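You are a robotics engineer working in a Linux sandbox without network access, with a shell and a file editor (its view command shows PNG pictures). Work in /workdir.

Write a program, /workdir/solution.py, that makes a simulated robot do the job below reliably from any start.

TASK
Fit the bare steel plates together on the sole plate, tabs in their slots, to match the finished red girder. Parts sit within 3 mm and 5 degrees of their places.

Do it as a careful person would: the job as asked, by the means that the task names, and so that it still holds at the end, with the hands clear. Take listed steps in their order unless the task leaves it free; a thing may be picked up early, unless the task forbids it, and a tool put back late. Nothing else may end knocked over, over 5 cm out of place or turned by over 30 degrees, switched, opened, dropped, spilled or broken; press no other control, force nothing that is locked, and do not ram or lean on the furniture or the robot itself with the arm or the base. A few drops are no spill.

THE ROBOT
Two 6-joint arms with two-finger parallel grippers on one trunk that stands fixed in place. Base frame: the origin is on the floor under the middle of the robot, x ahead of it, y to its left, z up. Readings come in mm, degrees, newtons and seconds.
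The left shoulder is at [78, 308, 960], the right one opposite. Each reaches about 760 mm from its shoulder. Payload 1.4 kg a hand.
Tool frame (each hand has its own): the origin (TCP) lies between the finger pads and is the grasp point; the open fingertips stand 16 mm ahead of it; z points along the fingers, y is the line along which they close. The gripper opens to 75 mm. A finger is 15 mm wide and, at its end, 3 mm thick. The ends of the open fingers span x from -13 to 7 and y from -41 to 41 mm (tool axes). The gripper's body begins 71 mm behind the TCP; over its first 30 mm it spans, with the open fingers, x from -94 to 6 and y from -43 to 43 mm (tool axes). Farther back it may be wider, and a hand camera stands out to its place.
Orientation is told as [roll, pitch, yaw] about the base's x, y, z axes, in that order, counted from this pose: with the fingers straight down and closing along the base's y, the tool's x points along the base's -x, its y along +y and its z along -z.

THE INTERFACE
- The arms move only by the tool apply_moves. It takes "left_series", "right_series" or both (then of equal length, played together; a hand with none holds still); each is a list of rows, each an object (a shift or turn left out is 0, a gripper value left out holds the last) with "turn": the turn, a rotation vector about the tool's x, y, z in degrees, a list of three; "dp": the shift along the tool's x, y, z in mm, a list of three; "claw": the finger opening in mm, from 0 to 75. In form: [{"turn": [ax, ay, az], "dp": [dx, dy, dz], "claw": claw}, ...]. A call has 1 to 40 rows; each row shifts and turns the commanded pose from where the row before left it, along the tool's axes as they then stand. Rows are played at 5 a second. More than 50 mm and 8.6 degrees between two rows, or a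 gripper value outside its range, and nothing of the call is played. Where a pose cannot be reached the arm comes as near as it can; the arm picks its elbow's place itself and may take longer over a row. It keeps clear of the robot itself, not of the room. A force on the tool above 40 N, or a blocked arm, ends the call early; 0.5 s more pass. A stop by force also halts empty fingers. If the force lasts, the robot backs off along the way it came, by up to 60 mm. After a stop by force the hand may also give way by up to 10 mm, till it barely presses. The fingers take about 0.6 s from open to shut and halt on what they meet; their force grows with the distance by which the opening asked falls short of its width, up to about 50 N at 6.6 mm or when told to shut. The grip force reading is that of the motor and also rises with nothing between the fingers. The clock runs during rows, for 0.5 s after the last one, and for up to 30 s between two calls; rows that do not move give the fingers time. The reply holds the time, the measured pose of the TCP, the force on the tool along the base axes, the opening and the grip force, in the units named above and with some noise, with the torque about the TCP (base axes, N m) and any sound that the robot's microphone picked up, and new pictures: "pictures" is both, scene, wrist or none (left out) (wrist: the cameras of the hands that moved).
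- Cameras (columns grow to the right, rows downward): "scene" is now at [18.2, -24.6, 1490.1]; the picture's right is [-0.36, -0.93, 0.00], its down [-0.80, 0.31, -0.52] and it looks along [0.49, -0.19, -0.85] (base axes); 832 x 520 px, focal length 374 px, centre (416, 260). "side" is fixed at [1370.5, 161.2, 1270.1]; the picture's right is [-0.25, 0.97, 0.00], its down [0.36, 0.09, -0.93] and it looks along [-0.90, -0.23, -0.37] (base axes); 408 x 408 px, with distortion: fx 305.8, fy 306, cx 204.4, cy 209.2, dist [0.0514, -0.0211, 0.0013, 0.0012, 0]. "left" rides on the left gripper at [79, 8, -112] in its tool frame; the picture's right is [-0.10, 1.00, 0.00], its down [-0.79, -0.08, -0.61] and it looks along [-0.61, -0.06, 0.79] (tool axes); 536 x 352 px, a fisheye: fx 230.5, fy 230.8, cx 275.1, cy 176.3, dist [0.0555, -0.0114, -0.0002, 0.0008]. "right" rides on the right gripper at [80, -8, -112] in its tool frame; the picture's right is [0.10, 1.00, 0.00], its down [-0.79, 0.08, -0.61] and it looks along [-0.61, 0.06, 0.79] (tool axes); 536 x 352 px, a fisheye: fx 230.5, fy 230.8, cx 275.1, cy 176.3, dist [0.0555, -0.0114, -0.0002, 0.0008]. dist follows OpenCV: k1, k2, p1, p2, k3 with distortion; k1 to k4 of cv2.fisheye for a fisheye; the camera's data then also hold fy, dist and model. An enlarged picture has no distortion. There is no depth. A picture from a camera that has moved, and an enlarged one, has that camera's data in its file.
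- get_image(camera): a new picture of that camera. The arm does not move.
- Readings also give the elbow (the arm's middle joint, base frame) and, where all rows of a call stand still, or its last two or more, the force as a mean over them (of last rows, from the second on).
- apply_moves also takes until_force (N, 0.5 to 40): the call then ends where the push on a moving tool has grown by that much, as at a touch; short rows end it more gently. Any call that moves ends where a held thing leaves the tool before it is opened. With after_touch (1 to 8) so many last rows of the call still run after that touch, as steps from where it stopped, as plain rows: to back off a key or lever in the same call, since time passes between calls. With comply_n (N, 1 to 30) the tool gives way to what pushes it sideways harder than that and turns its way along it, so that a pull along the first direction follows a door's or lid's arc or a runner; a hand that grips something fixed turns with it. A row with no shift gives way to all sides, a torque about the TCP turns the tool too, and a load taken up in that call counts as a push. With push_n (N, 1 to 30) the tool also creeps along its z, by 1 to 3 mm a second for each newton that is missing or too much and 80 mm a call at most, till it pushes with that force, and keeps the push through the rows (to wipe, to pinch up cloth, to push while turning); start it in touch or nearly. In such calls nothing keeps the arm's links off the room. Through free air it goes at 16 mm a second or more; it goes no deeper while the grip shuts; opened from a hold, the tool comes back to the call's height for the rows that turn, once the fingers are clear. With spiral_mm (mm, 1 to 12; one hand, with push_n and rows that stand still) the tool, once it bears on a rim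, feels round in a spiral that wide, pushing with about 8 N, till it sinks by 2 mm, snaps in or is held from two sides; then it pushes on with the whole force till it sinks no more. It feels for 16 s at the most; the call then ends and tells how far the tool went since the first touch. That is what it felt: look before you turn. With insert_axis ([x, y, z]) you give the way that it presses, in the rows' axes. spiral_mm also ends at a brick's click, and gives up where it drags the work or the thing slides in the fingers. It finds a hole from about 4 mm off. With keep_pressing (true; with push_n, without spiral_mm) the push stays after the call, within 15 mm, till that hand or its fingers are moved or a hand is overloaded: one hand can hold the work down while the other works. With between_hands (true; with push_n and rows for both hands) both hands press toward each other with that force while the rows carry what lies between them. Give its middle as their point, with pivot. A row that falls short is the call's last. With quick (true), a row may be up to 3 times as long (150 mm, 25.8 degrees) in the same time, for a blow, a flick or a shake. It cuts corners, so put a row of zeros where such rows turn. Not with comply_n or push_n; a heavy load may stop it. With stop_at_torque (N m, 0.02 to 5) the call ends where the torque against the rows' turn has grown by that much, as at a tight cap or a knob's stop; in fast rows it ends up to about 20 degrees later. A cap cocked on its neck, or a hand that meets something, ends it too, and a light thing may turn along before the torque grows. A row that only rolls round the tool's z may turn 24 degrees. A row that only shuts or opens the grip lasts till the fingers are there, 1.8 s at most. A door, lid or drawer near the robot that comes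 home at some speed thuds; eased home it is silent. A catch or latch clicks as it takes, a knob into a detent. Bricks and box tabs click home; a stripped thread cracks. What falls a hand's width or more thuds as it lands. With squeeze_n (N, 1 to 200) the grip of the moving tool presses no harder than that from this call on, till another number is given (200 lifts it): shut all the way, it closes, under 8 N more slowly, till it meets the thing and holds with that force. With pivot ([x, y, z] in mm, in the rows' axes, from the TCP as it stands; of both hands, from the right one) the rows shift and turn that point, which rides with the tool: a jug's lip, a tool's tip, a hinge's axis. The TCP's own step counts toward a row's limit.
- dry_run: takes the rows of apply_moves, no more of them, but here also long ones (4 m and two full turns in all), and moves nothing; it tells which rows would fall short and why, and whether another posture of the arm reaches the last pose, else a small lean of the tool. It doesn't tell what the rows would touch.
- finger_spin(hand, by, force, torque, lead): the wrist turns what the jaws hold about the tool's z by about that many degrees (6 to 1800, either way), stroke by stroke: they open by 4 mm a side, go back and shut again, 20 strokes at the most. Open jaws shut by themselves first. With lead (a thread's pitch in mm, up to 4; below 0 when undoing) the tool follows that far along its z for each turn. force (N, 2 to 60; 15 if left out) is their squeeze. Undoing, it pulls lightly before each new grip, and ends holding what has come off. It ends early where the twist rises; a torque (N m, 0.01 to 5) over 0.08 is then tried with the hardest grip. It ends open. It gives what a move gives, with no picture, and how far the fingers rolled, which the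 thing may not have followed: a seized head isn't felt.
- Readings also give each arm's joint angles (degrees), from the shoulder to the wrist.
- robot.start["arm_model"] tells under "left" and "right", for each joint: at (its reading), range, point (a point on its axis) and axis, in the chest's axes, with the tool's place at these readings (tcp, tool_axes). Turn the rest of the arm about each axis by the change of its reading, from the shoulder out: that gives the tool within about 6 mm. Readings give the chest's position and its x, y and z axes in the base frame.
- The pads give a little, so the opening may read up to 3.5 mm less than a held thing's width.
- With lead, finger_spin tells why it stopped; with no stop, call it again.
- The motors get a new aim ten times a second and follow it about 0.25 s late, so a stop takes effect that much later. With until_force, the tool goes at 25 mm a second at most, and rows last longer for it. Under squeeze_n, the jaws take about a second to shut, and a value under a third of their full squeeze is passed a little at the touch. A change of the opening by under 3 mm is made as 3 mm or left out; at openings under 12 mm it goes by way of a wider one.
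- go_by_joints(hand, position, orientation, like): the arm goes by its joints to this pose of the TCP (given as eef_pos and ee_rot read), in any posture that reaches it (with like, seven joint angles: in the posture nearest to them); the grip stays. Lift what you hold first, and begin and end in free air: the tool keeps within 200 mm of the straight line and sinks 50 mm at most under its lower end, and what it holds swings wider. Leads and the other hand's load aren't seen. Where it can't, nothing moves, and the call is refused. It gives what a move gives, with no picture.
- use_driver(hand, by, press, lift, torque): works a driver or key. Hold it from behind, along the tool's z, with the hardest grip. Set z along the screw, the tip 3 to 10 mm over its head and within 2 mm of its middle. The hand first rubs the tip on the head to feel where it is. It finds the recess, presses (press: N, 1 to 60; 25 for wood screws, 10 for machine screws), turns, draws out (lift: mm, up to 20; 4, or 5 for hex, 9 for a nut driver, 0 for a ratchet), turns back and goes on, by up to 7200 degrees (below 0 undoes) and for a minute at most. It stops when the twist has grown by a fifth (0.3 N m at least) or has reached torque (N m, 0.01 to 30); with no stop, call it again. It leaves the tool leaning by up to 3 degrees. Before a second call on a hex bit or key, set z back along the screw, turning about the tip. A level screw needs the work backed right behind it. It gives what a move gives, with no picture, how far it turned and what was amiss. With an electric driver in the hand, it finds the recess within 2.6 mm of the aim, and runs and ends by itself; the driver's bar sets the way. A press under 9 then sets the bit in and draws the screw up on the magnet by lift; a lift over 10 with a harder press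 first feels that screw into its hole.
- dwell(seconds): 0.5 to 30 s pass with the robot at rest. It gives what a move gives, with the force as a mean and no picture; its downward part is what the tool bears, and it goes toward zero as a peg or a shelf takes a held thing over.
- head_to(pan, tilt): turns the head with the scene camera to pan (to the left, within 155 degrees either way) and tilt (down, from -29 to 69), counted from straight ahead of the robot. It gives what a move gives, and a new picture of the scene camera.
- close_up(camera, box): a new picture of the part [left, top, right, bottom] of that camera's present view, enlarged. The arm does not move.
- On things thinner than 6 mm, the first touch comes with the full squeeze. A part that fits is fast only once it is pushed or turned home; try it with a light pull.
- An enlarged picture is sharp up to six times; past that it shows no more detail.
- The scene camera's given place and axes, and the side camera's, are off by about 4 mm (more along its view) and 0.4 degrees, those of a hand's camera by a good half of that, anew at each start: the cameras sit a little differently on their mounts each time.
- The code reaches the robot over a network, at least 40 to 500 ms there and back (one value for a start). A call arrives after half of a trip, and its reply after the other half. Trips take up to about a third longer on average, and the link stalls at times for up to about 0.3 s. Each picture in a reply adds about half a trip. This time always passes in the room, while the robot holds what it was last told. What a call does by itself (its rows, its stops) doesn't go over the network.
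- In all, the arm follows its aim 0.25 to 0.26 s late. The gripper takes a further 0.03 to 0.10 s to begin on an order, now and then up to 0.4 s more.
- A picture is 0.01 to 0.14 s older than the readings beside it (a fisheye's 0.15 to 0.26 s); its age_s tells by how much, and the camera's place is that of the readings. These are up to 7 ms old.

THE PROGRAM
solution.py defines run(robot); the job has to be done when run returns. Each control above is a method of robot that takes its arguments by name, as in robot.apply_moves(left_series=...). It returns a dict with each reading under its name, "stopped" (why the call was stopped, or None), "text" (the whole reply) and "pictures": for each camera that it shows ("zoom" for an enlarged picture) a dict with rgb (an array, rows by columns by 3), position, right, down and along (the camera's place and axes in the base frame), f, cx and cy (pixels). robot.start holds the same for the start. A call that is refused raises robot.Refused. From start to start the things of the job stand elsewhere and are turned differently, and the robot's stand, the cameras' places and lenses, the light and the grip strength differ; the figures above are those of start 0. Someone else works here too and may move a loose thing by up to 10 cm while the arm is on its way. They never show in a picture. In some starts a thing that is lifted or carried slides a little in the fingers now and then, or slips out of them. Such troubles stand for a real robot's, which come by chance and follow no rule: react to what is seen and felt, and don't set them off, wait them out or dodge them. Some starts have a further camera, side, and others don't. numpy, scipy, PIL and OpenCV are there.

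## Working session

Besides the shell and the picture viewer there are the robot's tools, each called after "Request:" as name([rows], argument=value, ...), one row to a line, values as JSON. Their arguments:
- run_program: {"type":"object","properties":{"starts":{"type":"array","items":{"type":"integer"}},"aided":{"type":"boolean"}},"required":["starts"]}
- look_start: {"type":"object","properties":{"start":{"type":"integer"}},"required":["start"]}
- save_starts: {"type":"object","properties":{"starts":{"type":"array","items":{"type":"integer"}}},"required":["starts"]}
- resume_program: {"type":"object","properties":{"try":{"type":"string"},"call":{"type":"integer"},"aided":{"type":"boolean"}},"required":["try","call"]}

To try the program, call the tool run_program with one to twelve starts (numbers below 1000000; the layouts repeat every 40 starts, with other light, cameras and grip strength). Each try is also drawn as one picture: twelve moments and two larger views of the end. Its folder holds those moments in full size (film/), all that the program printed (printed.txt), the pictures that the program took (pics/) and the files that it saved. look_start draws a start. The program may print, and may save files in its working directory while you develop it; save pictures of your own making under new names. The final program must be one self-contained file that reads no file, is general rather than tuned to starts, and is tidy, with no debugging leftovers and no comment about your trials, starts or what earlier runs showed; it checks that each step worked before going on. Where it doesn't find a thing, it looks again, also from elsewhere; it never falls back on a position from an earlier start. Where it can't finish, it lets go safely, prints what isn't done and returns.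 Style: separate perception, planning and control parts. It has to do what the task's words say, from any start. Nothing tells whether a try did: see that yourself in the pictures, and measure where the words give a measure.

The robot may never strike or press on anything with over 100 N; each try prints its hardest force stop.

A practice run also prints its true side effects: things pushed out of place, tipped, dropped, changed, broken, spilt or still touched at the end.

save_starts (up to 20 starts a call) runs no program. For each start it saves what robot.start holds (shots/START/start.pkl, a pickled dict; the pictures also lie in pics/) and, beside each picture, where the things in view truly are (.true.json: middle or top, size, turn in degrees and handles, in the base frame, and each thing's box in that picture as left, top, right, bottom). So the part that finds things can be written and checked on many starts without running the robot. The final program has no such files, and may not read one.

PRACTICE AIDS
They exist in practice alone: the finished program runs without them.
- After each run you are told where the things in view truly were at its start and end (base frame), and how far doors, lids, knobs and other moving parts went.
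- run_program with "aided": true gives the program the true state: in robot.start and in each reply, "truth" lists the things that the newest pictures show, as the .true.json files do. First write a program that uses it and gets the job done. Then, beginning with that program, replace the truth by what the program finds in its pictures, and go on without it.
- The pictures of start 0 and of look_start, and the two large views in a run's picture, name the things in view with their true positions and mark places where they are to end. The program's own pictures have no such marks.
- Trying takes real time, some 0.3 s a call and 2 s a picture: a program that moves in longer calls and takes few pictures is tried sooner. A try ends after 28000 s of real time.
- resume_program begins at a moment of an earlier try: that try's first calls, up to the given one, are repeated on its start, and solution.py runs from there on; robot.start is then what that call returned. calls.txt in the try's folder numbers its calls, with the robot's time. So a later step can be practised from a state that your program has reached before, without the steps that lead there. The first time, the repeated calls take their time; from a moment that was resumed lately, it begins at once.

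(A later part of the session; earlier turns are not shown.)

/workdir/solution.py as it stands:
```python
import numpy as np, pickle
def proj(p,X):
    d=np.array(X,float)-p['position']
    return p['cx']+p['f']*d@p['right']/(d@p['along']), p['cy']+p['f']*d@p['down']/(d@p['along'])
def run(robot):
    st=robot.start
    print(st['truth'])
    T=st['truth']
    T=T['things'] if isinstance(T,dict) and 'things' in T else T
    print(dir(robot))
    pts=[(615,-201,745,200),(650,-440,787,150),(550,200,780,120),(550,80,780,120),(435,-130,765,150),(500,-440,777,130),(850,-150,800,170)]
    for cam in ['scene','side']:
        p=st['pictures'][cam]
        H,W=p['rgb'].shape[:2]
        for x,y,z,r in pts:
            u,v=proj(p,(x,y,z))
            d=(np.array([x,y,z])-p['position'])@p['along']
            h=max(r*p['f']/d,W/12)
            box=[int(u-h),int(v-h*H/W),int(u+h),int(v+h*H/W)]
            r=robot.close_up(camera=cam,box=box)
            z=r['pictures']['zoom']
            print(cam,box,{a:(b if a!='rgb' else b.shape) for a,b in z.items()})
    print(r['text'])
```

View /workdir/runs/004_start0/film.png

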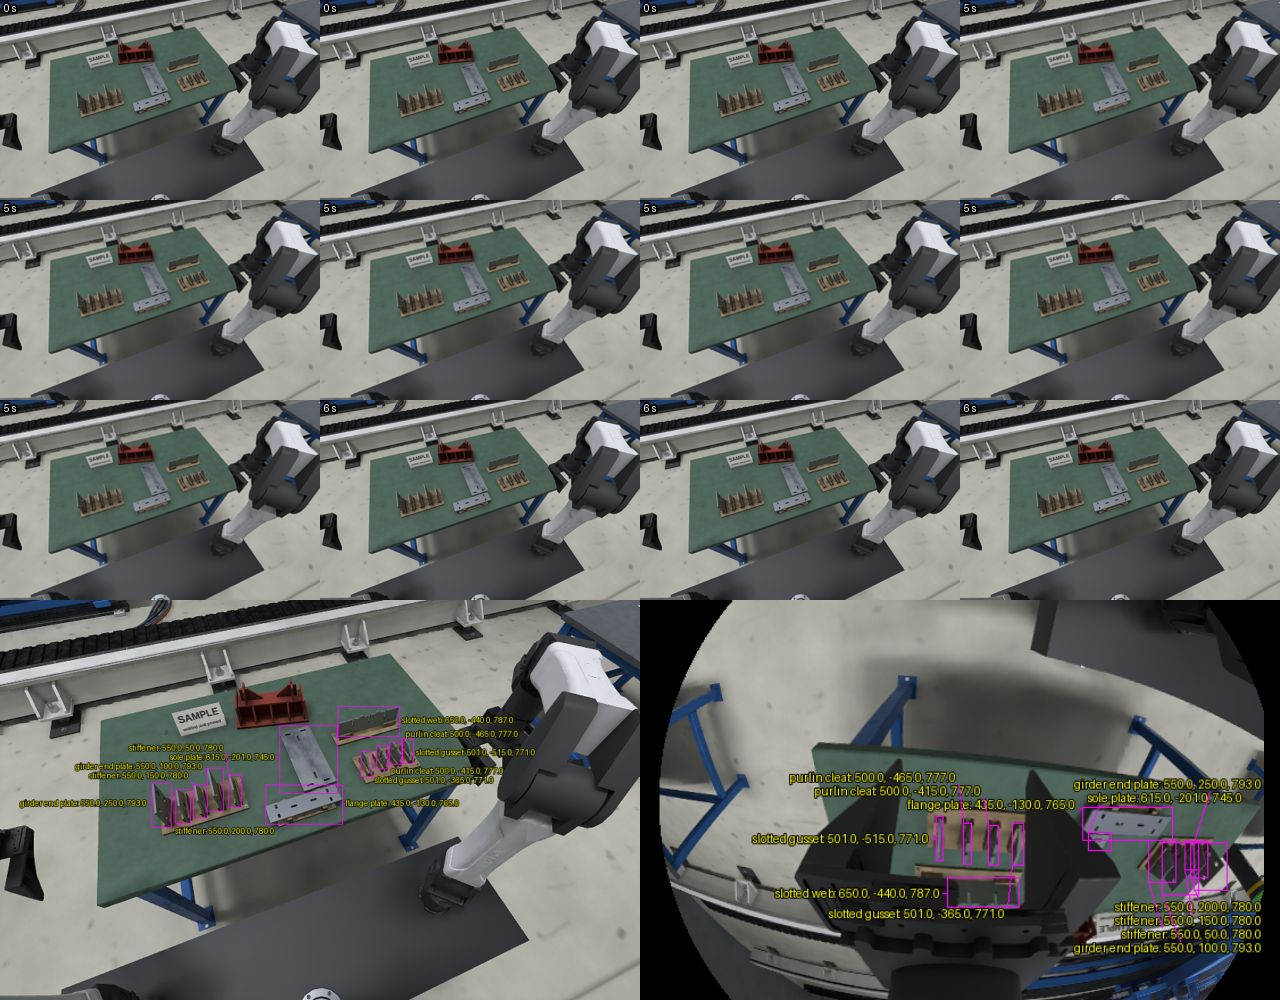

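View /workdir/runs/004_start0/pics/001_zoom.png

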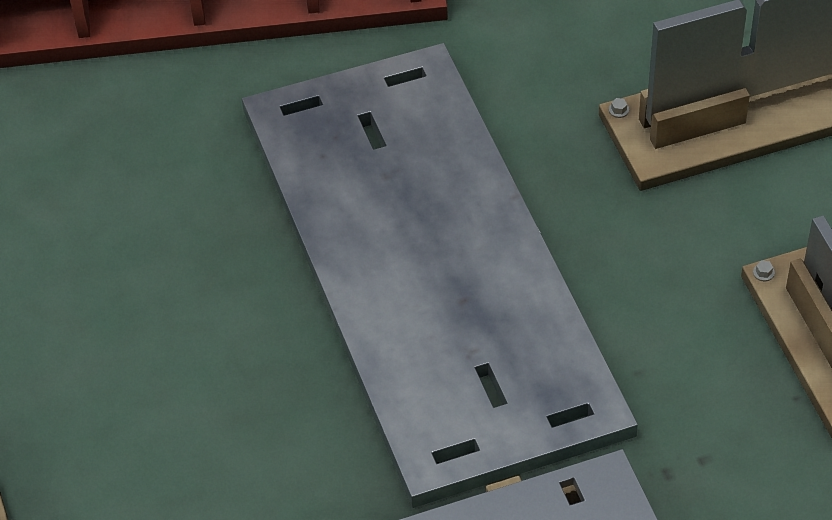

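View /workdir/runs/004_start0/pics/002_zoom.png

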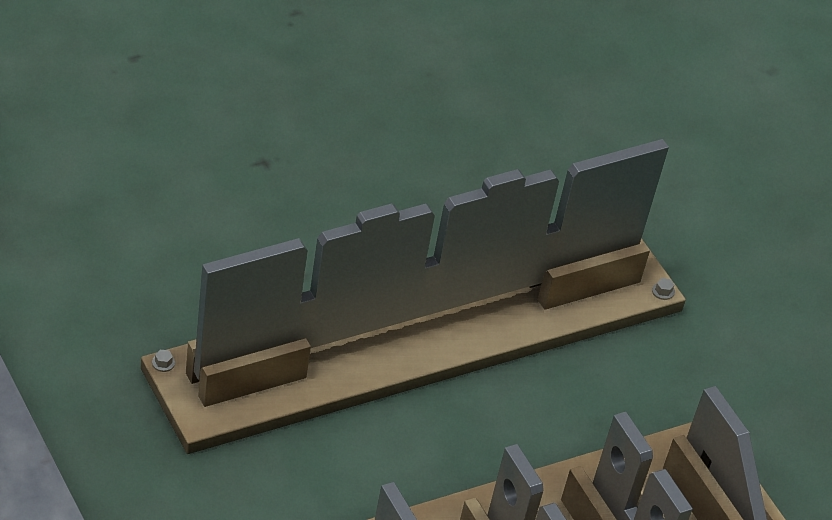

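View /workdir/runs/004_start0/pics/003_zoom.png

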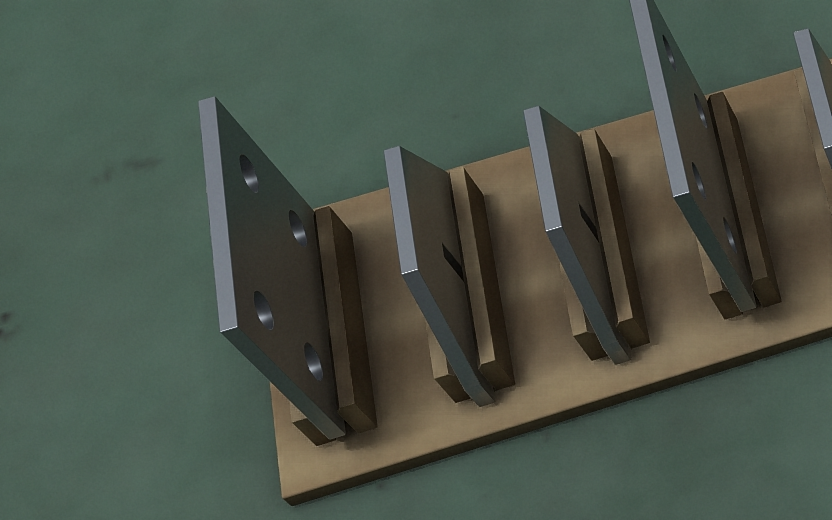

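View /workdir/runs/004_start0/pics/005_zoom.png

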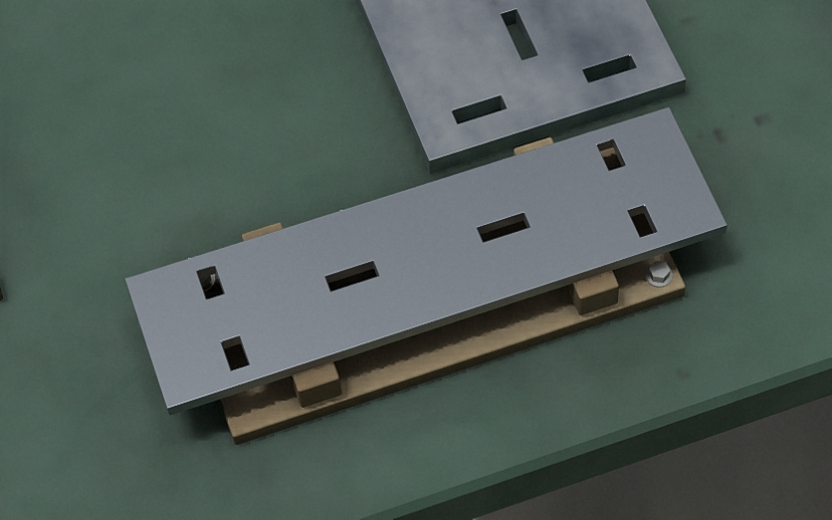

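View /workdir/runs/004_start0/pics/006_zoom.png

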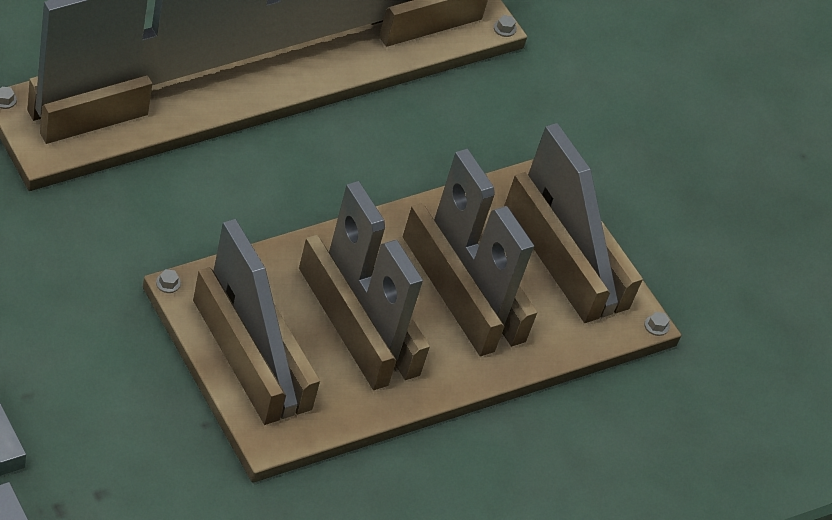

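View /workdir/runs/004_start0/pics/007_zoom.png

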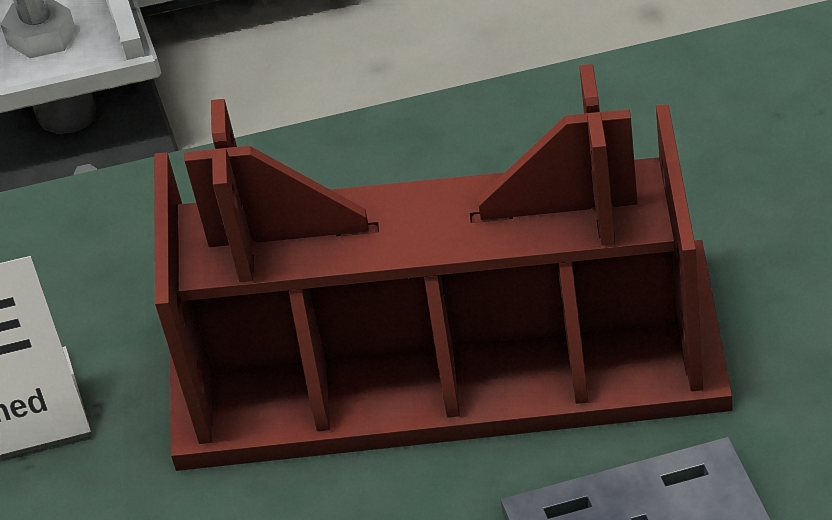

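View /workdir/runs/004_start0/pics/015_zoom.png

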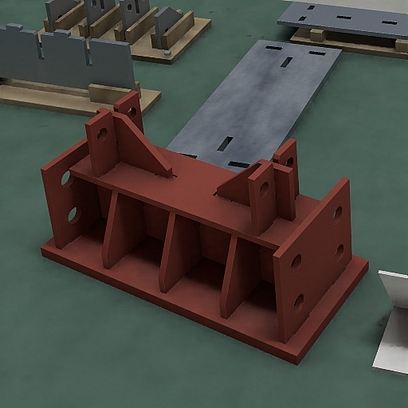

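```bash
mkdir -p /workdir/dev /workdir/v; cd /workdir/dev; cat > u.py <<'E'
import numpy as np, cv2, json
def load(path):
    p=json.load(open(path+'.json'))
    for k in ('position','right','down','along'): p[k]=np.array(p[k],float)
    p['rgb']=cv2.imread(path+'.png')[:,:,::-1].copy()
    return p
def proj(p,X):
    d=np.asarray(X,float)-p['position']
    z=d@p['along']
    return np.stack([p['cx']+p['f']*(d@p['right'])/z, p['cy']+p['f']*(d@p['down'])/z],-1)
def rect(p,O,U,V,ur,vr,s=6,grid=10,gain=1.0):
    us=np.arange(ur[0],ur[1],1/s); vs=np.arange(vr[1],vr[0],-1/s)
    X=np.array(O,float)+us[None,:,None]*np.array(U,float)+vs[:,None,None]*np.array(V,float)
    uv=proj(p,X).astype(np.float32)-0.5
    im=cv2.remap(p['rgb'],uv[...,0],uv[...,1],cv2.INTER_CUBIC)[:,:,::-1].copy()
    im=np.clip(im*gain,0,255).astype(np.uint8)
    for u in range(int(np.ceil(ur[0]/grid))*grid,int(ur[1]),grid):
        x=int(round((u-ur[0])*s)); cv2.putText(im,str(u),(x-8,10),0,0.33,(0,255,255))
        for v in range(int(np.ceil(vr[0]/grid))*grid,int(vr[1]),grid):
            y=int(round((vr[1]-v)*s)); cv2.drawMarker(im,(x,y),(0,255,255),0,4)
    for v in range(int(np.ceil(vr[0]/grid))*grid,int(vr[1]),grid):
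        y=int(round((vr[1]-v)*s)); cv2.putText(im,str(v),(0,y+3),0,0.33,(0,255,255))
    return im
def vstack(L):
    w=max(i.shape[1] for i in L)
    return np.vstack([np.pad(i,((0,2),(0,w-i.shape[1]),(0,0))) for i in L])
def hstack(L):
    h=max(i.shape[0] for i in L)
    return np.hstack([np.pad(i,((0,h-i.shape[0]),(0,2),(0,0))) for i in L])
E
cat > m1.py <<'E'
from u import *
R='/workdir/runs/004_start0/pics/'
p=load(R+'001_zoom')
def bp(p,uv,z):
    d=p['along']+p['right']*(uv[0]+.5-p['cx'])/p['f']+p['down']*(uv[1]+.5-p['cy'])/p['f']
    return p['position']+d*(z-p['position'][2])/d[2]
C=np.array([bp(p,c,750) for c in [(243,99),(444,44),(637,425),(411,497)]]);print(C,C.mean(0))
o=C.mean(0)-[615,-201,750]
a=rect(p,C.mean(0),[1,0,0],[0,1,0],(-140,140),(-62,62),s=5)
b=rect(load(R+'005_zoom'),o+[435,-130,768],[0,-1,0],[1,0,0],(-140,140),(-40,40),s=5)
c=rect(load(R+'002_zoom'),o+[647,-440,748],[0,-1,0],[0,0,1],(-140,140),(-10,90),s=5,gain=1.5)
cv2.imwrite('../v/a.png',vstack([a,b,c]))
E
python3 m1.py
```

```text
[[ 743.51159804 -151.3574922   750.        ]
 [ 743.44288412 -259.89910325  750.        ]
 [ 485.27699537 -260.17082013  750.        ]
 [ 485.24553884 -151.1725702   750.        ]] [ 614.36925409 -205.64999645  750.        ]
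```

View /workdir/v/a.png

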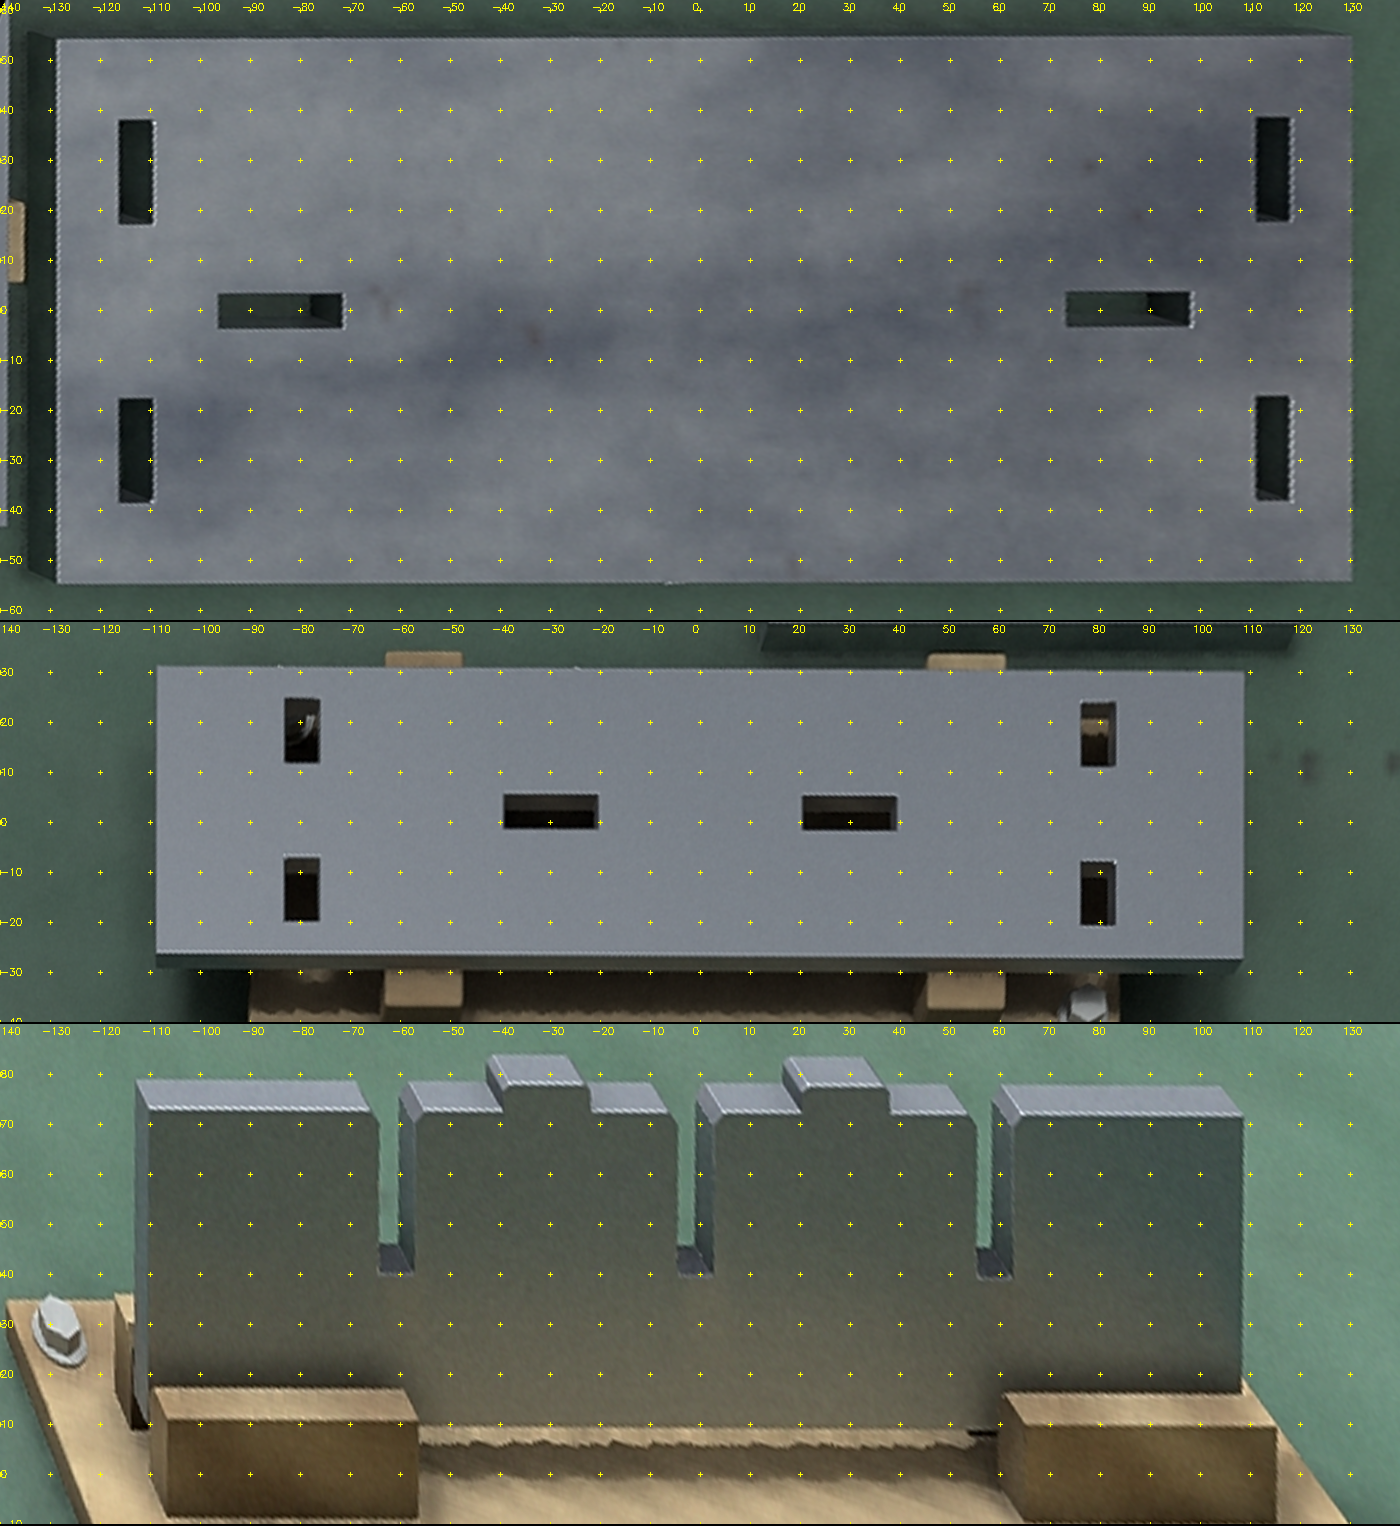

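```bash
cd /workdir/dev; cat > base0.py <<'E'
import numpy as np, pickle
from scipy.spatial.transform import Rotation as Rot
np.set_printoptions(precision=2,suppress=True,linewidth=200)
DOWN=np.diag([-1.,1,-1])
def pose(R,p):
    T=np.eye(4);T[:3,:3]=R;T[:3,3]=p;return T
def rpy(p,r=(0,0,0)): return pose(Rot.from_euler('xyz',r,degrees=True).as_matrix()@DOWN,p)
def desc(T): return np.r_[T[:3,3],Rot.from_matrix(T[:3,:3]@DOWN).as_euler('xyz',degrees=True)]
class A:
    def __init__(s,robot,h,log):
        s.r=robot;s.h=h;s.last=robot.start;s.cmd=s.read();s.log=log
    def read(s): return rpy(s.last[s.h+'_eef_pos'],s.last[s.h+'_ee_rot'])
    def rows(s,T,step=30,ang=7):
        rv=Rot.from_matrix(s.cmd[:3,:3].T@T[:3,:3]).as_rotvec(degrees=True);d=T[:3,3]-s.cmd[:3,3]
        n=int(max(1,np.ceil(np.linalg.norm(d)/step),np.ceil(np.linalg.norm(rv)/ang)))
        R=s.cmd[:3,:3];out=[]
        for i in range(n):
            out.append({'dp':(R.T@d/n).tolist(),'turn':(rv/n).tolist()});R=R@Rot.from_rotvec(rv/n,degrees=True).as_matrix()
        return out
    def go(s,T,step=30,ang=7,claw=None,still=0,tag='',**k):
        rows=s.rows(T,step,ang)+[{'dp':[0,0,0]}]*still
        if claw is not None: rows[0]['claw']=claw
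        while rows:
            s.last=s.r.apply_moves(**{s.h+'_series':rows[:40]},**k);rows=rows[40:]
            if s.last['stopped']: break
        s.cmd=T.copy();s.note(tag);return s.last
    def note(s,tag):
        L=s.last;h=s.h
        s.log.append(dict(tag=tag,hand=h,cmd=s.cmd.copy(),reply=dict(L)))
        print(len(s.log)-1,tag,h[0],desc(s.cmd),'err',desc(s.read())-desc(s.cmd),'F',L[h+'_contact_force'],'w',L[h+'_width'],L['stopped'] or '')
    def pic(s,cam,box=None,tag='pic'):
        r=s.r.close_up(camera=cam,box=[int(b) for b in box]) if box is not None else s.r.get_image(camera=cam)
        s.log.append(dict(tag=tag,hand=s.h,cam=cam,cmd=s.cmd.copy(),read=s.read(),reply=dict(r)));print(len(s.log)-1,tag,cam);return list(r['pictures'].values())[0]
def sbox(p,X,h=70):
    d=np.array(X,float)-p['position'];z=d@p['along']
    u,v=p['cx']+p['f']*d@p['right']/z,p['cy']+p['f']*d@p['down']/z
    return [u-h,v-h*.625,u+h,v+h*.625]
def run(robot):
    log=[dict(tag='start',reply=dict(robot.start))]
    try: main(robot,A(robot,'left',log),A(robot,'right',log))
    finally: pickle.dump(log,open('log.pkl','wb'))
E
cat > e1.py <<'E'
def main(robot,L,R):
    sc=robot.start['pictures']['scene']
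    R.go(R.cmd,tag='still');R.go(R.cmd,tag='still')
    print(R.last['text'])
    R.go(rpy([200,-480,1000]));L.go(rpy([200,520,1000]))
    R.pic('scene');R.pic('scene',sbox(sc,(406,31,750),90))
    R.go(rpy([406,31,900],[0,0,0]),pictures='wrist')
    print(R.last['text'])
    R.go(R.cmd,tag='still');R.go(R.cmd,tag='still',still=10)
    R.go(rpy([406,31,830],[0,0,0]),claw=6)
    R.pic('right');z=R.pic('right',[130,0,420,190]);print({k:v for k,v in z.items() if k!='rgb'});print(R.log[-1]['reply']['text']);R.pic('scene',sbox(sc,(406,31,780),90))
    R.go(rpy([406,31,830],[0,0,90]))
    R.pic('right');R.pic('right',[130,0,420,190]);R.pic('scene',sbox(sc,(406,31,780),90))
    for ax in range(3):
        for sg in [1]*8+[-1]*14+[1]*6:
            T=R.cmd.copy();T[ax,3]+=sg*1.0
            R.go(T,tag='step%d'%ax,pictures='wrist' if ax<2 else 'none')
    R.go(rpy([406,31,830],[0,-30,90]))
    R.pic('right');R.pic('right',[0,0,536,352]);R.pic('scene',sbox(sc,(406,31,830),140));R.pic('side',[100,100,300,300])
E
cat base0.py e1.py > ../solution.py
```

```text
(no output)
```

Request:
run_program(starts=[1], aided=true)

```text
start 1: the program ran to its end; ended at 104 s after 106 calls; force stops 0; side effects: none; picture: runs/005_start1/film.png
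truly, at the start (base frame, mm): sole plate middle [406.0, 31.0, 745.0], turned 90.0 degrees; slotted web middle [500.0, -240.0, 787.0], turned -90.0 degrees; stiffener middle [400.0, 400.0, 780.0], turned 0.0 degrees; stiffener middle [400.0, 350.0, 780.0], turned 0.0 degrees; stiffener middle [400.0, 250.0, 780.0], turned 0.0 degrees; girder end plate middle [400.0, 450.0, 793.0], turned 0.0 degrees; girder end plate middle [400.0, 300.0, 793.0], turned 0.0 degrees; flange plate middle [285.0, 70.0, 765.0], turned -90.0 degrees; purlin cleat middle [350.0, -215.0, 777.0], turned 0.0 degrees; purlin cleat middle [350.0, -265.0, 777.0], turned 0.0 degrees; slotted gusset middle [351.0, -165.0, 771.0], turned 0.0 degrees; slotted gusset middle [351.0, -315.0, 771.0], turned 0.0 degrees
truly, at the end (base frame, mm): sole plate middle [406.0, 31.0, 745.0], turned 90.0 degrees; slotted web middle [500.0, -240.0, 787.0], turned -90.0 degrees; stiffener middle [400.0, 400.0, 780.0], turned 0.0 degrees; stiffener middle [400.0, 350.0, 780.0], turned 0.0 degrees; stiffener middle [400.0, 250.0, 780.0], turned 0.0 degrees; girder end plate middle [400.0, 450.0, 793.0], turned 0.0 degrees; girder end plate middle [400.0, 300.0, 793.0], turned 0.0 degrees; flange plate middle [285.0, 70.0, 765.0], turned -90.0 degrees; purlin cleat middle [350.0, -215.0, 777.0], turned 0.0 degrees; purlin cleat middle [350.0, -265.0, 777.0], turned 0.0 degrees; slotted gusset middle [351.0, -165.0, 771.0], turned 0.0 degrees; slotted gusset middle [351.0, -315.0, 771.0], turned 0.0 degrees; finished girder middle [700.0, 50.0, 806.0], turned -102.0 degrees; sample sign middle [739.0, 300.0, 777.0], turned -90.0 degrees
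 [406.  31. 838.   0.   0.  90.] err [ -7.9 -15.5  -2.    0.    0.1   0. ] F [-1.6, -0.9, 0.2] w 5.5 
82 step2 r [406.  31. 837.   0.   0.  90.] err [ -6.9 -15.3  -0.2  -0.1   0.   -0.1] F [-1.3, -0.6, -0.3] w 5.5 
83 step2 r [406.  31. 836.   0.   0.  90.] err [ -6.9 -15.1   0.7  -0.1   0.   -0.1] F [-0.6, 0.5, 0.0] w 5.5 
84 step2 r [406.  31. 835.   0.   0.  90.] err [ -6.9 -15.5   0.5  -0.1   0.   -0.1] F [1.3, 1.3, 0.3] w 5.5 
85 step2 r [406.  31. 834.   0.   0.  90.] err [ -7.1 -15.4   1.4  -0.1   0.   -0.1] F [-0.4, -1.8, -0.2] w 5.5 
86 step2 r [406.  31. 833.   0.   0.  90.] err [ -6.9 -15.1   1.5  -0.2  -0.1  -0.1] F [0.3, 1.2, -0.4] w 5.5 
87 step2 r [406.  31. 832.   0.   0.  90.] err [ -7.2 -14.5   2.4  -0.2  -0.1   0. ] F [2.8, 2.1, 0.6] w 5.5 
88 step2 r [406.  31. 831.   0.   0.  90.] err [ -6.2 -14.8   1.7  -0.3  -0.2  -0.1] F [0.9, 0.4, 1.0] w 5.5 
89 step2 r [406.  31. 830.   0.   0.  90.] err [ -6.9 -14.8   1.6  -0.3  -0.2  -0.1] F [1.2, 1.3, -0.2] w 5.5 
90 step2 r [406.  31. 829.   0.   0.  90.] err [ -6.7 -15.    2.5  -0.2  -0.2  -0.1] F [-1.1, -0.9, -1.0] w 5.5 
91 step2 r [406.  31. 828.   0.   0.  90.] err [ -6.7 -14.9   2.3  -0.2  -0.1  -0.1] F [-0.5, -1.3, 0.6] w 5.5 
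92 step2 r [406.  31. 827.   0.   0.  90.] err [ -6.3 -14.2   3.1  -0.3  -0.2  -0.1] F [-0.7, -1.1, -0.2] w 5.5 
93 step2 r [406.  31. 826.   0.   0.  90.] err [ -6.5 -13.9   3.   -0.3  -0.3   0. ] F [-0.1, -0.5, 0.9] w 5.5 
94 step2 r [406.  31. 825.   0.   0.  90.] err [ -5.6 -15.4   2.8  -0.3  -0.2  -0.2] F [-5.2, -3.6, 0.1] w 5.5 
95 step2 r [406.  31. 824.   0.   0.  90.] err [ -6.4 -15.8   1.2  -0.2  -0.1  -0.2] F [-1.4, -0.9, -0.3] w 5.5 
96 step2 r [406.  31. 825.   0.   0.  90.] err [ -6.8 -15.7   0.5  -0.1  -0.1  -0.1] F [1.0, -1.3, 0.3] w 5.5 
97 step2 r [406.  31. 826.   0.   0.  90.] err [ -6.7 -15.2   0.1  -0.1  -0.1  -0.1] F [-0.9, -1.0, 0.0] w 5.5 
98 step2 r [406.  31. 827.   0.   0.  90.] err [ -6.5 -15.1   0.2  -0.2  -0.1  -0.1] F [-2.4, -0.9, -0.8] w 5.5 
99 step2 r [406.  31. 828.   0.   0.  90.] err [ -7.4 -14.7  -0.4  -0.1   0.    0. ] F [-4.2, -4.8, -0.7] w 5.5 
100 step2 r [406.  31. 829.   0.   0.  90.] err [ -7.  -14.7  -0.4  -0.2  -0.1   0. ] F [3.3, 3.0, 0.1] w 5.5 
101 step2 r [406.  31. 830.   0.   0.  90.] err [ -6.7 -15.   -1.6  -0.2  -0.1  -0.1] F [0.6, 1.1, -0.9] w 5.5 
102  r [406.  31. 830.  -0. -30.  90.] err [ -7.5 -14.2  -0.6  -0.1   0.3  -0.2] F [4.1, 2.3, -0.5] w 5.5 
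103 pic right
104 pic right
105 pic scene
106 pic side
```

```bash
cd /workdir; d=$(ls -d runs/*|tail -1); echo $d; cut -c1-170 $d/printed.txt
```

```text
runs/005_start1
1 still r [271.6 -31.9 981.2  -0.2  -0.1   0.1] err [0. 0. 0. 0. 0. 0.] F [-0.8, 1.0, -0.5] w 74.9 
2 still r [271.6 -31.9 981.2  -0.2  -0.1   0.1] err [0. 0. 0. 0. 0. 0.] F [-0.8, -0.2, -0.2] w 74.9 
time_s: 1.7
left_eef_pos: [298.8, 261.9, 978.8]
left_ee_rot: [0.0, -0.8, 0.1]
left_contact_force: [-0.1, 0.3, 0.4]
left_mean force: [0.02, 0.14, -0.38]
left_moment: [-0.02, -0.02, 0.01]
left_width: 74.9
left_gripper_force: 0.1
left_joint angles: [7.7, 2.1, 0.0, 102.6, 74.5, 90.1, 7.8]
left_elbow: [88.9, 295.9, 1223.9]
right_eef_pos: [271.6, -31.9, 981.2]
right_ee_rot: [-0.2, -0.1, 0.1]
right_contact_force: [-0.8, -0.2, -0.2]
right_mean force: [-0.09, 0.1, -0.22]
right_moment: [0.02, 0.02, 0.01]
right_width: 74.9
right_gripper_force: 0.0
right_joint angles: [46.5, 22.0, 0.0, 78.0, 80.1, 90.2, 46.3]
right_elbow: [142.0, -214.0, 1205.1]
right joints allow a turn about the tool's z of: [70.0, -170.0]
chest position: [-0.1, -0.0, 959.9]
chest axes: [[1.0, 0.0, 0.0], [0.0, 1.0, 0.0], [0.0, 0.0, 1.0]]
head pan, tilt: [5.5, 63.1]
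3  r [ 200. -480. 1000.    0.    0.    0.] err [-2.1  0.6  1.1 -0.5  0.2  0. ] F [-1.2, 0.6, -1.2] w 74.9 
4  l [ 200.  520. 1000.    0.    0.    0.] err [-0.5  0.4 -0.2  0.3  0.   0. ] F [-1.1, -0.8, -2.2] w 74.9 
5 pic scene
6 pic scene
7  r [406.  31. 900.   0.   0.   0.] err [ -6.8 -16.3   5.1   0.4   0.    0.2] F [-2.7, -2.6, -1.0] w 74.9 
time_s: 13.2
left_eef_pos: [199.5, 520.2, 999.9]
left_ee_rot: [0.3, 0.1, 0.0]
left_contact_force: [0.0, -0.4, -0.6]
left_moment: [0.02, 0.04, 0.04]
left_width: 74.9
left_gripper_force: 0.0
left_joint angles: [-50.1, 3.0, 0.0, 97.0, 79.8, 90.2, -50.1]
left_elbow: [81.9, 325.9, 1224.0]
right_eef_pos: [399.2, 14.7, 905.1]
right_ee_rot: [0.4, 0.0, 0.2]
right_contact_force: [-2.7, -2.6, -1.0]
right_moment: [0.03, 0.01, 0.02]
right_width: 74.9
right_gripper_force: 0.1
right_joint angles: [39.3, 59.9, 0.0, 31.7, 88.2, 89.7, 39.2]
right_elbow: [252.0, -143.0, 1092.2]
right hand out of reach, approached as far as the arm can: row 19 (row 19: joint 4 at its end (1 is at the shoulder); short by 16.0 mm and 0.0 degrees)
right joints allow a turn about the tool's z of: [80.0, 0.0]
chest position: [-0.1, -0.0, 959.9]
chest axes: [[1.0, 0.0, 0.0], [0.0, 1.0, 0.0], [0.0, 0.0, 1.0]]
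head pan, tilt: [5.5, 63.1]
8 still r [406.  31. 900.   0.   0.   0.] err [ -6.7 -16.3   5.2   0.4   0.    0.2] F [-2.2, -1.7, -0.1] w 74.9 
9 still r [406.  31. 900.   0.   0.   0.] err [ -6.7 -16.2   5.2   0.4   0.    0.2] F [-2.0, -1.9, 0.0] w 74.9 
10  r [406.  31. 830.   0.   0.   0.] err [ -7.  -14.2   2.9   0.2   0.    0.1] F [3.0, 1.3, 1.1] w 5.5 
11 pic right
12 pic right
{'position': array([320.3,   8.5, 945.5]), 'right': array([-0.1,  1. ,  0. ]), 'down': array([0.79, 0.08, 0.61]), 'along': array([ 0.61,  0.06, -0.79]), 'f': 301.2, 'cx':
1.31 times; it has an f, cx and cy of its own
13 pic scene
14  r [406.  31. 830.   0.   0.  90.] err [ -7.5 -14.8  -2.    0.1   0.3  -0.7] F [2.9, 3.3, -0.2] w 5.5 
15 pic right
16 pic right
17 pic scene
18 step0 r [407.  31. 830.   0.   0.  90.] err [ -8.1 -15.7  -2.   -0.    0.1  -0.4] F [1.1, 1.2, -0.5] w 5.5 
19 step0 r [408.  31. 830.   0.   0.  90.] err [ -8.3 -15.3  -1.2  -0.1   0.   -0.4] F [-0.6, -0.4, 0.6] w 5.5 
20 step0 r [409.  31. 830.   0.   0.  90.] err [ -7.3 -15.1   0.5  -0.3  -0.2  -0.3] F [-2.5, -1.7, 0.1] w 5.5 
21 step0 r [410.  31. 830.   0.   0.  90.] err [ -7.9 -14.6   1.8  -0.4  -0.4  -0.3] F [-2.4, -1.1, 0.0] w 5.5 
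22 step0 r [411.  31. 830.   0.   0.  90.] err [ -6.7 -13.3   2.5  -0.5  -0.5  -0.3] F [2.2, 3.0, 0.4] w 5.5 
23 step0 r [412.  31. 830.   0.   0.  90.] err [ -7.9 -13.2   2.3  -0.5  -0.5  -0.3] F [-0.3, 0.6, 0.1] w 5.5 
24 step0 r [413.  31. 830.   0.   0.  90.] err [ -8.1 -13.3   1.8  -0.5  -0.4  -0.3] F [-2.2, -1.5, -0.8] w 5.5 
25 step0 r [414.  31. 830.   0.   0.  90.] err [ -7.1 -13.9   2.8  -0.5  -0.5  -0.3] F [-1.4, -1.7, 0.4] w 5.5 
26 step0 r [413.  31. 830.   0.   0.  90.] err [ -6.2 -13.6   3.2  -0.6  -0.5  -0.3] F [1.9, 3.3, 0.2] w 5.5 
27 step0 r [412.  31. 830.   0.   0.  90.] err [ -7.5 -15.    1.   -0.2  -0.2  -0.2] F [1.3, 1.5, -0.5] w 5.5 
28 step0 r [411.  31. 830.   0.   0.  90.] err [ -7.7 -15.4  -0.2  -0.1   0.1  -0.1] F [-4.6, -4.2, 0.3] w 5.5 
29 step0 r [410.  31. 830.   0.   0.  90.] err [ -6.7 -15.3   0.1   0.    0.   -0.1] F [-0.9, -1.1, -0.4] w 5.5 
30 step0 r [409.  31. 830.   0.   0.  90.] err [ -6.4 -15.3  -0.9   0.    0.1  -0.1] F [1.3, 1.2, 1.0] w 5.5 
31 step0 r [408.  31. 830.   0.   0.  90.] err [ -6.  -15.7  -1.1   0.1   0.1  -0.1] F [1.5, 1.3, -0.1] w 5.5 
32 step0 r [407.  31. 830.   0.   0.  90.] err [ -7.3 -15.2  -2.    0.1   0.2  -0.1] F [1.8, 2.1, 0.2] w 5.5 
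33 step0 r [406.  31. 830.   0.   0.  90.] err [ -6.5 -16.3  -1.5   0.1   0.2  -0.1] F [1.2, 1.6, -0.8] w 5.5 
34 step0 r [405.  31. 830.   0.   0.  90.] err [ -7.5 -16.4  -1.7   0.2   0.3  -0.1] F [-3.6, -4.3, -0.1] w 5.5 
35 step0 r [404.  31. 830.   0.   0.  90.] err [ -7.7 -15.6  -2.2   0.1   0.2  -0.1] F [-1.1, -2.8, -0.1] w 5.5 
36 step0 r [403.  31. 830.   0.   0.  90.] err [ -7.6 -15.1  -2.7   0.1   0.2   0. ] F [0.4, 0.7, 0.0] w 5.5 
37 step0 r [402.  31. 830.   0.   0.  90.] err [ -6.8 -15.   -2.8   0.1   0.2   0. ] F [-0.5, -0.6, -0.9] w 5.5 
38 step0 r [401.  31. 830.   0.   0.  90.] err [ -6.6 -14.6  -2.5   0.1   0.2   0. ] F [1.1, 0.4, -0.1] w 5.5 
39 step0 r [400.  31. 830.   0.   0.  90.] err [ -6.8 -15.2  -2.1   0.1   0.2   0. ] F [1.3, 1.6, -0.2] w 5.5 
40 step0 r [401.  31. 830.   0.   0.  90.] err [ -7.8 -15.3  -2.2   0.1   0.2   0. ] F [1.7, 0.9, -0.5] w 5.5 
41 step0 r [402.  31. 830.   0.   0.  90.] err [ -8.1 -16.2  -2.2   0.2   0.2  -0.1] F [-3.4, -3.7, -0.6] w 5.5 
42 step0 r [403.  31. 830.   0.   0.  90.] err [ -7.8 -15.1  -1.2   0.    0.   -0.1] F [-0.4, 0.4, -0.6] w 5.5 
43 step0 r [404.  31. 830.   0.   0.  90.] err [ -7.4 -14.7   1.   -0.2  -0.1  -0.1] F [-1.0, -0.9, -0.9] w 5.5 
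44 step0 r [405.  31. 830.   0.   0.  90.] err [ -7.4 -13.7   3.3  -0.3  -0.2  -0.2] F [-4.0, -4.9, 0.8] w 5.5 
45 step0 r [406.  31. 830.   0.   0.  90.] err [ -7.3 -13.7   3.1  -0.3  -0.3  -0.2] F [-5.8, -5.0, -0.3] w 5.5 
46 step1 r [406.  32. 830.   0.   0.  90.] err [ -7.5 -14.    3.5  -0.4  -0.3  -0.1] F [-1.6, -2.2, 0.1] w 5.5 
47 step1 r [406.  33. 830.   0.   0.  90.] err [ -7.3 -14.3   3.9  -0.4  -0.3  -0.1] F [-2.9, -2.8, -0.6] w 5.5 
48 step1 r [406.  34. 830.   0.   0.  90.] err [ -7.1 -14.1   3.5  -0.4  -0.3  -0.1] F [-1.5, -2.7, -0.2] w 5.5 
49 step1 r [406.  35. 830.   0.   0.  90.] err [ -6.6 -14.1   3.2  -0.4  -0.3   0. ] F [-2.5, -2.4, -0.7] w 5.5 
50 step1 r [406.  36. 830.   0.   0.  90.] err [ -6.5 -15.    3.3  -0.4  -0.3   0. ] F [-1.0, -1.6, 0.1] w 5.5 
51 step1 r [406.  37. 830.   0.   0.  90.] err [ -5.9 -14.8   3.   -0.4  -0.3  -0.1] F [-1.0, -2.0, 0.4] w 5.5 
52 step1 r [406.  38. 830.   0.   0.  90.] err [ -5.8 -14.7   2.5  -0.4  -0.3   0. ] F [-3.0, -3.6, -1.0] w 5.5 
53 step1 r [406.  39. 830.   0.   0.  90.] err [ -5.6 -14.6   3.6  -0.4  -0.3   0. ] F [-0.2, -1.4, -0.6] w 5.5 
54 step1 r [406.  38. 830.   0.   0.  90.] err [ -5.6 -13.3   3.8  -0.4  -0.4  -0. ] F [5.0, 4.7, 0.5] w 5.5 
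55 step1 r [406.  37. 830.   0.   0.  90.] err [ -7.5 -15.2  -1.1   0.    0.1  -0.1] F [4.0, 3.9, 0.3] w 5.5 
56 step1 r [406.  36. 830.   0.   0.  90.] err [ -8.  -15.6  -1.9   0.1   0.2  -0.1] F [1.6, 0.4, 1.0] w 5.5 
57 step1 r [406.  35. 830.   0.   0.  90.] err [ -8.  -15.1  -2.8   0.1   0.2  -0.1] F [2.1, 1.5, -0.6] w 5.5 
58 step1 r [406.  34. 830.   0.   0.  90.] err [ -8.1 -14.1  -2.8   0.2   0.2  -0.1] F [0.8, 0.6, -0.5] w 5.5 
59 step1 r [406.  33. 830.   0.   0.  90.] err [ -8.6 -14.4  -2.1   0.1   0.2  -0.2] F [0.7, 0.8, 0.7] w 5.5 
60 step1 r [406.  32. 830.   0.   0.  90.] err [ -8.8 -14.4  -2.1   0.1   0.2  -0.2] F [1.4, 1.7, -0.4] w 5.5 
61 step1 r [406.  31. 830.   0.   0.  90.] err [ -8.8 -13.4  -1.9   0.1   0.2  -0.2] F [2.1, 1.9, 1.0] w 5.5 
62 step1 r [406.  30. 830.   0.   0.  90.] err [ -8.4 -13.7  -2.6   0.1   0.2  -0.2] F [3.1, 3.0, -0.5] w 5.5 
63 step1 r [406.  29. 830.   0.   0.  90.] err [ -8.3 -14.   -1.7   0.1   0.2  -0.2] F [2.9, 2.9, -0.5] w 5.5 
64 step1 r [406.  28. 830.   0.   0.  90.] err [ -9.  -14.1  -1.3   0.2   0.3  -0.2] F [-4.7, -3.9, 0.0] w 5.5 
65 step1 r [406.  27. 830.   0.   0.  90.] err [ -8.5 -13.8  -0.9   0.1   0.2  -0.2] F [4.3, 5.7, -1.2] w 5.5 
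66 step1 r [406.  26. 830.   0.   0.  90.] err [ -9.3 -13.9  -1.4   0.1   0.2  -0.2] F [3.5, 3.4, -0.1] w 5.5 
67 step1 r [406.  25. 830.   0.   0.  90.] err [ -9.4 -13.   -1.6   0.1   0.2  -0.2] F [1.2, 1.2, -0.3] w 5.5 
68 step1 r [406.  26. 830.   0.   0.  90.] err [ -9.1 -14.9  -2.5   0.2   0.2  -0.2] F [0.8, 2.1, -0.7] w 5.5 
69 step1 r [406.  27. 830.   0.   0.  90.] err [ -8.7 -15.3  -2.    0.1   0.2  -0.2] F [-1.0, 0.1, 0.1] w 5.5 
70 step1 r [406.  28. 830.   0.   0.  90.] err [ -6.9 -14.3   1.9  -0.3  -0.2  -0.1] F [-1.3, -1.1, 0.4] w 5.5 
71 step1 r [406.  29. 830.   0.   0.  90.] err [ -6.9 -14.2   2.   -0.3  -0.3  -0.1] F [0.0, -0.7, 0.2] w 5.5 
72 step1 r [406.  30. 830.   0.   0.  90.] err [ -6.8 -14.6   2.   -0.3  -0.2   0. ] F [-4.2, -4.1, -0.4] w 5.5 
73 step1 r [406.  31. 830.   0.   0.  90.] err [ -5.7 -14.4   1.8  -0.4  -0.3   0. ] F [-1.5, -1.9, 0.3] w 5.5 
74 step2 r [406.  31. 831.   0.   0.  90.] err [ -6.1 -14.5   1.2  -0.3  -0.3   0. ] F [-0.4, 0.1, -0.7] w 5.5 
75 step2 r [406.  31. 832.   0.   0.  90.] err [ -6.6 -15.3   0.7  -0.2  -0.1   0. ] F [0.1, -1.3, -0.7] w 5.5 
76 step2 r [406.  31. 833.   0.   0.  90.] err [ -6.5 -15.8  -0.2  -0.2  -0.1   0. ] F [-0.4, -0.8, -0.2] w 5.5 
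77 step2 r [406.  31. 834.   0.   0.  90.] err [ -6.2 -14.8   0.6  -0.3  -0.2   0. ] F [-0.9, -0.7, 0.5] w 5.5 
78 step2 r [406.  31. 835.   0.   0.  90.] err [ -6.4 -15.3   0.6  -0.1  -0.1   0. ] F [-4.6, -5.0, -0.3] w 5.5 
79 step2 r [406.  31. 836.   0.   0.  90.] err [ -6.9 -14.8  -0.1  -0.2  -0.1   0. ] F [-0.5, -0.6, 0.3] w 5.5 
80 step2 r [406.  31. 837.   0.   0.  90.] err [ -6.9 -15.   -1.1  -0.2  -0.1   0. ] F [1.2, 1.8, -0.5] w 5.5 
81 step2 r [406.  31. 838.   0.   0.  90.] err [ -7.9 -15.5  -2.    0.    0.1   0. ] F [-1.6, -0.9, 0.2] w 5.5 
82 step2 r [406.  31. 837.   0.   0.  90.] err [ -6.9 -15.3  -0.2  -0.1   0.   -0.1] F [-1.3, -0.6, -0.3] w 5.5 
83 step2 r [406.  31. 836.   0.   0.  90.] err [ -6.9 -15.1   0.7  -0.1   0.   -0.1] F [-0.6, 0.5, 0.0] w 5.5 
84 step2 r [406.  31. 835.   0.   0.  90.] err [ -6.9 -15.5   0.5  -0.1   0.   -0.1] F [1.3, 1.3, 0.3] w 5.5 
85 step2 r [406.  31. 834.   0.   0.  90.] err [ -7.1 -15.4   1.4  -0.1   0.   -0.1] F [-0.4, -1.8, -0.2] w 5.5 
86 step2 r [406.  31. 833.   0.   0.  90.] err [ -6.9 -15.1   1.5  -0.2  -0.1  -0.1] F [0.3, 1.2, -0.4] w 5.5 
87 step2 r [406.  31. 832.   0.   0.  90.] err [ -7.2 -14.5   2.4  -0.2  -0.1   0. ] F [2.8, 2.1, 0.6] w 5.5 
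88 step2 r [406.  31. 831.   0.   0.  90.] err [ -6.2 -14.8   1.7  -0.3  -0.2  -0.1] F [0.9, 0.4, 1.0] w 5.5 
89 step2 r [406.  31. 830.   0.   0.  90.] err [ -6.9 -14.8   1.6  -0.3  -0.2  -0.1] F [1.2, 1.3, -0.2] w 5.5 
90 step2 r [406.  31. 829.   0.   0.  90.] err [ -6.7 -15.    2.5  -0.2  -0.2  -0.1] F [-1.1, -0.9, -1.0] w 5.5 
91 step2 r [406.  31. 828.   0.   0.  90.] err [ -6.7 -14.9   2.3  -0.2  -0.1  -0.1] F [-0.5, -1.3, 0.6] w 5.5 
92 step2 r [406.  31. 827.   0.   0.  90.] err [ -6.3 -14.2   3.1  -0.3  -0.2  -0.1] F [-0.7, -1.1, -0.2] w 5.5 
93 step2 r [406.  31. 826.   0.   0.  90.] err [ -6.5 -13.9   3.   -0.3  -0.3   0. ] F [-0.1, -0.5, 0.9] w 5.5 
94 step2 r [406.  31. 825.   0.   0.  90.] err [ -5.6 -15.4   2.8  -0.3  -0.2  -0.2] F [-5.2, -3.6, 0.1] w 5.5 
95 step2 r [406.  31. 824.   0.   0.  90.] err [ -6.4 -15.8   1.2  -0.2  -0.1  -0.2] F [-1.4, -0.9, -0.3] w 5.5 
96 step2 r [406.  31. 825.   0.   0.  90.] err [ -6.8 -15.7   0.5  -0.1  -0.1  -0.1] F [1.0, -1.3, 0.3] w 5.5 
97 step2 r [406.  31. 826.   0.   0.  90.] err [ -6.7 -15.2   0.1  -0.1  -0.1  -0.1] F [-0.9, -1.0, 0.0] w 5.5 
98 step2 r [406.  31. 827.   0.   0.  90.] err [ -6.5 -15.1   0.2  -0.2  -0.1  -0.1] F [-2.4, -0.9, -0.8] w 5.5 
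99 step2 r [406.  31. 828.   0.   0.  90.] err [ -7.4 -14.7  -0.4  -0.1   0.    0. ] F [-4.2, -4.8, -0.7] w 5.5 
100 step2 r [406.  31. 829.   0.   0.  90.] err [ -7.  -14.7  -0.4  -0.2  -0.1   0. ] F [3.3, 3.0, 0.1] w 5.5 
101 step2 r [406.  31. 830.   0.   0.  90.] err [ -6.7 -15.   -1.6  -0.2  -0.1  -0.1] F [0.6, 1.1, -0.9] w 5.5 
102  r [406.  31. 830.  -0. -30.  90.] err [ -7.5 -14.2  -0.6  -0.1   0.3  -0.2] F [4.1, 2.3, -0.5] w 5.5 
103 pic right
104 pic right
105 pic scene
106 pic side
```

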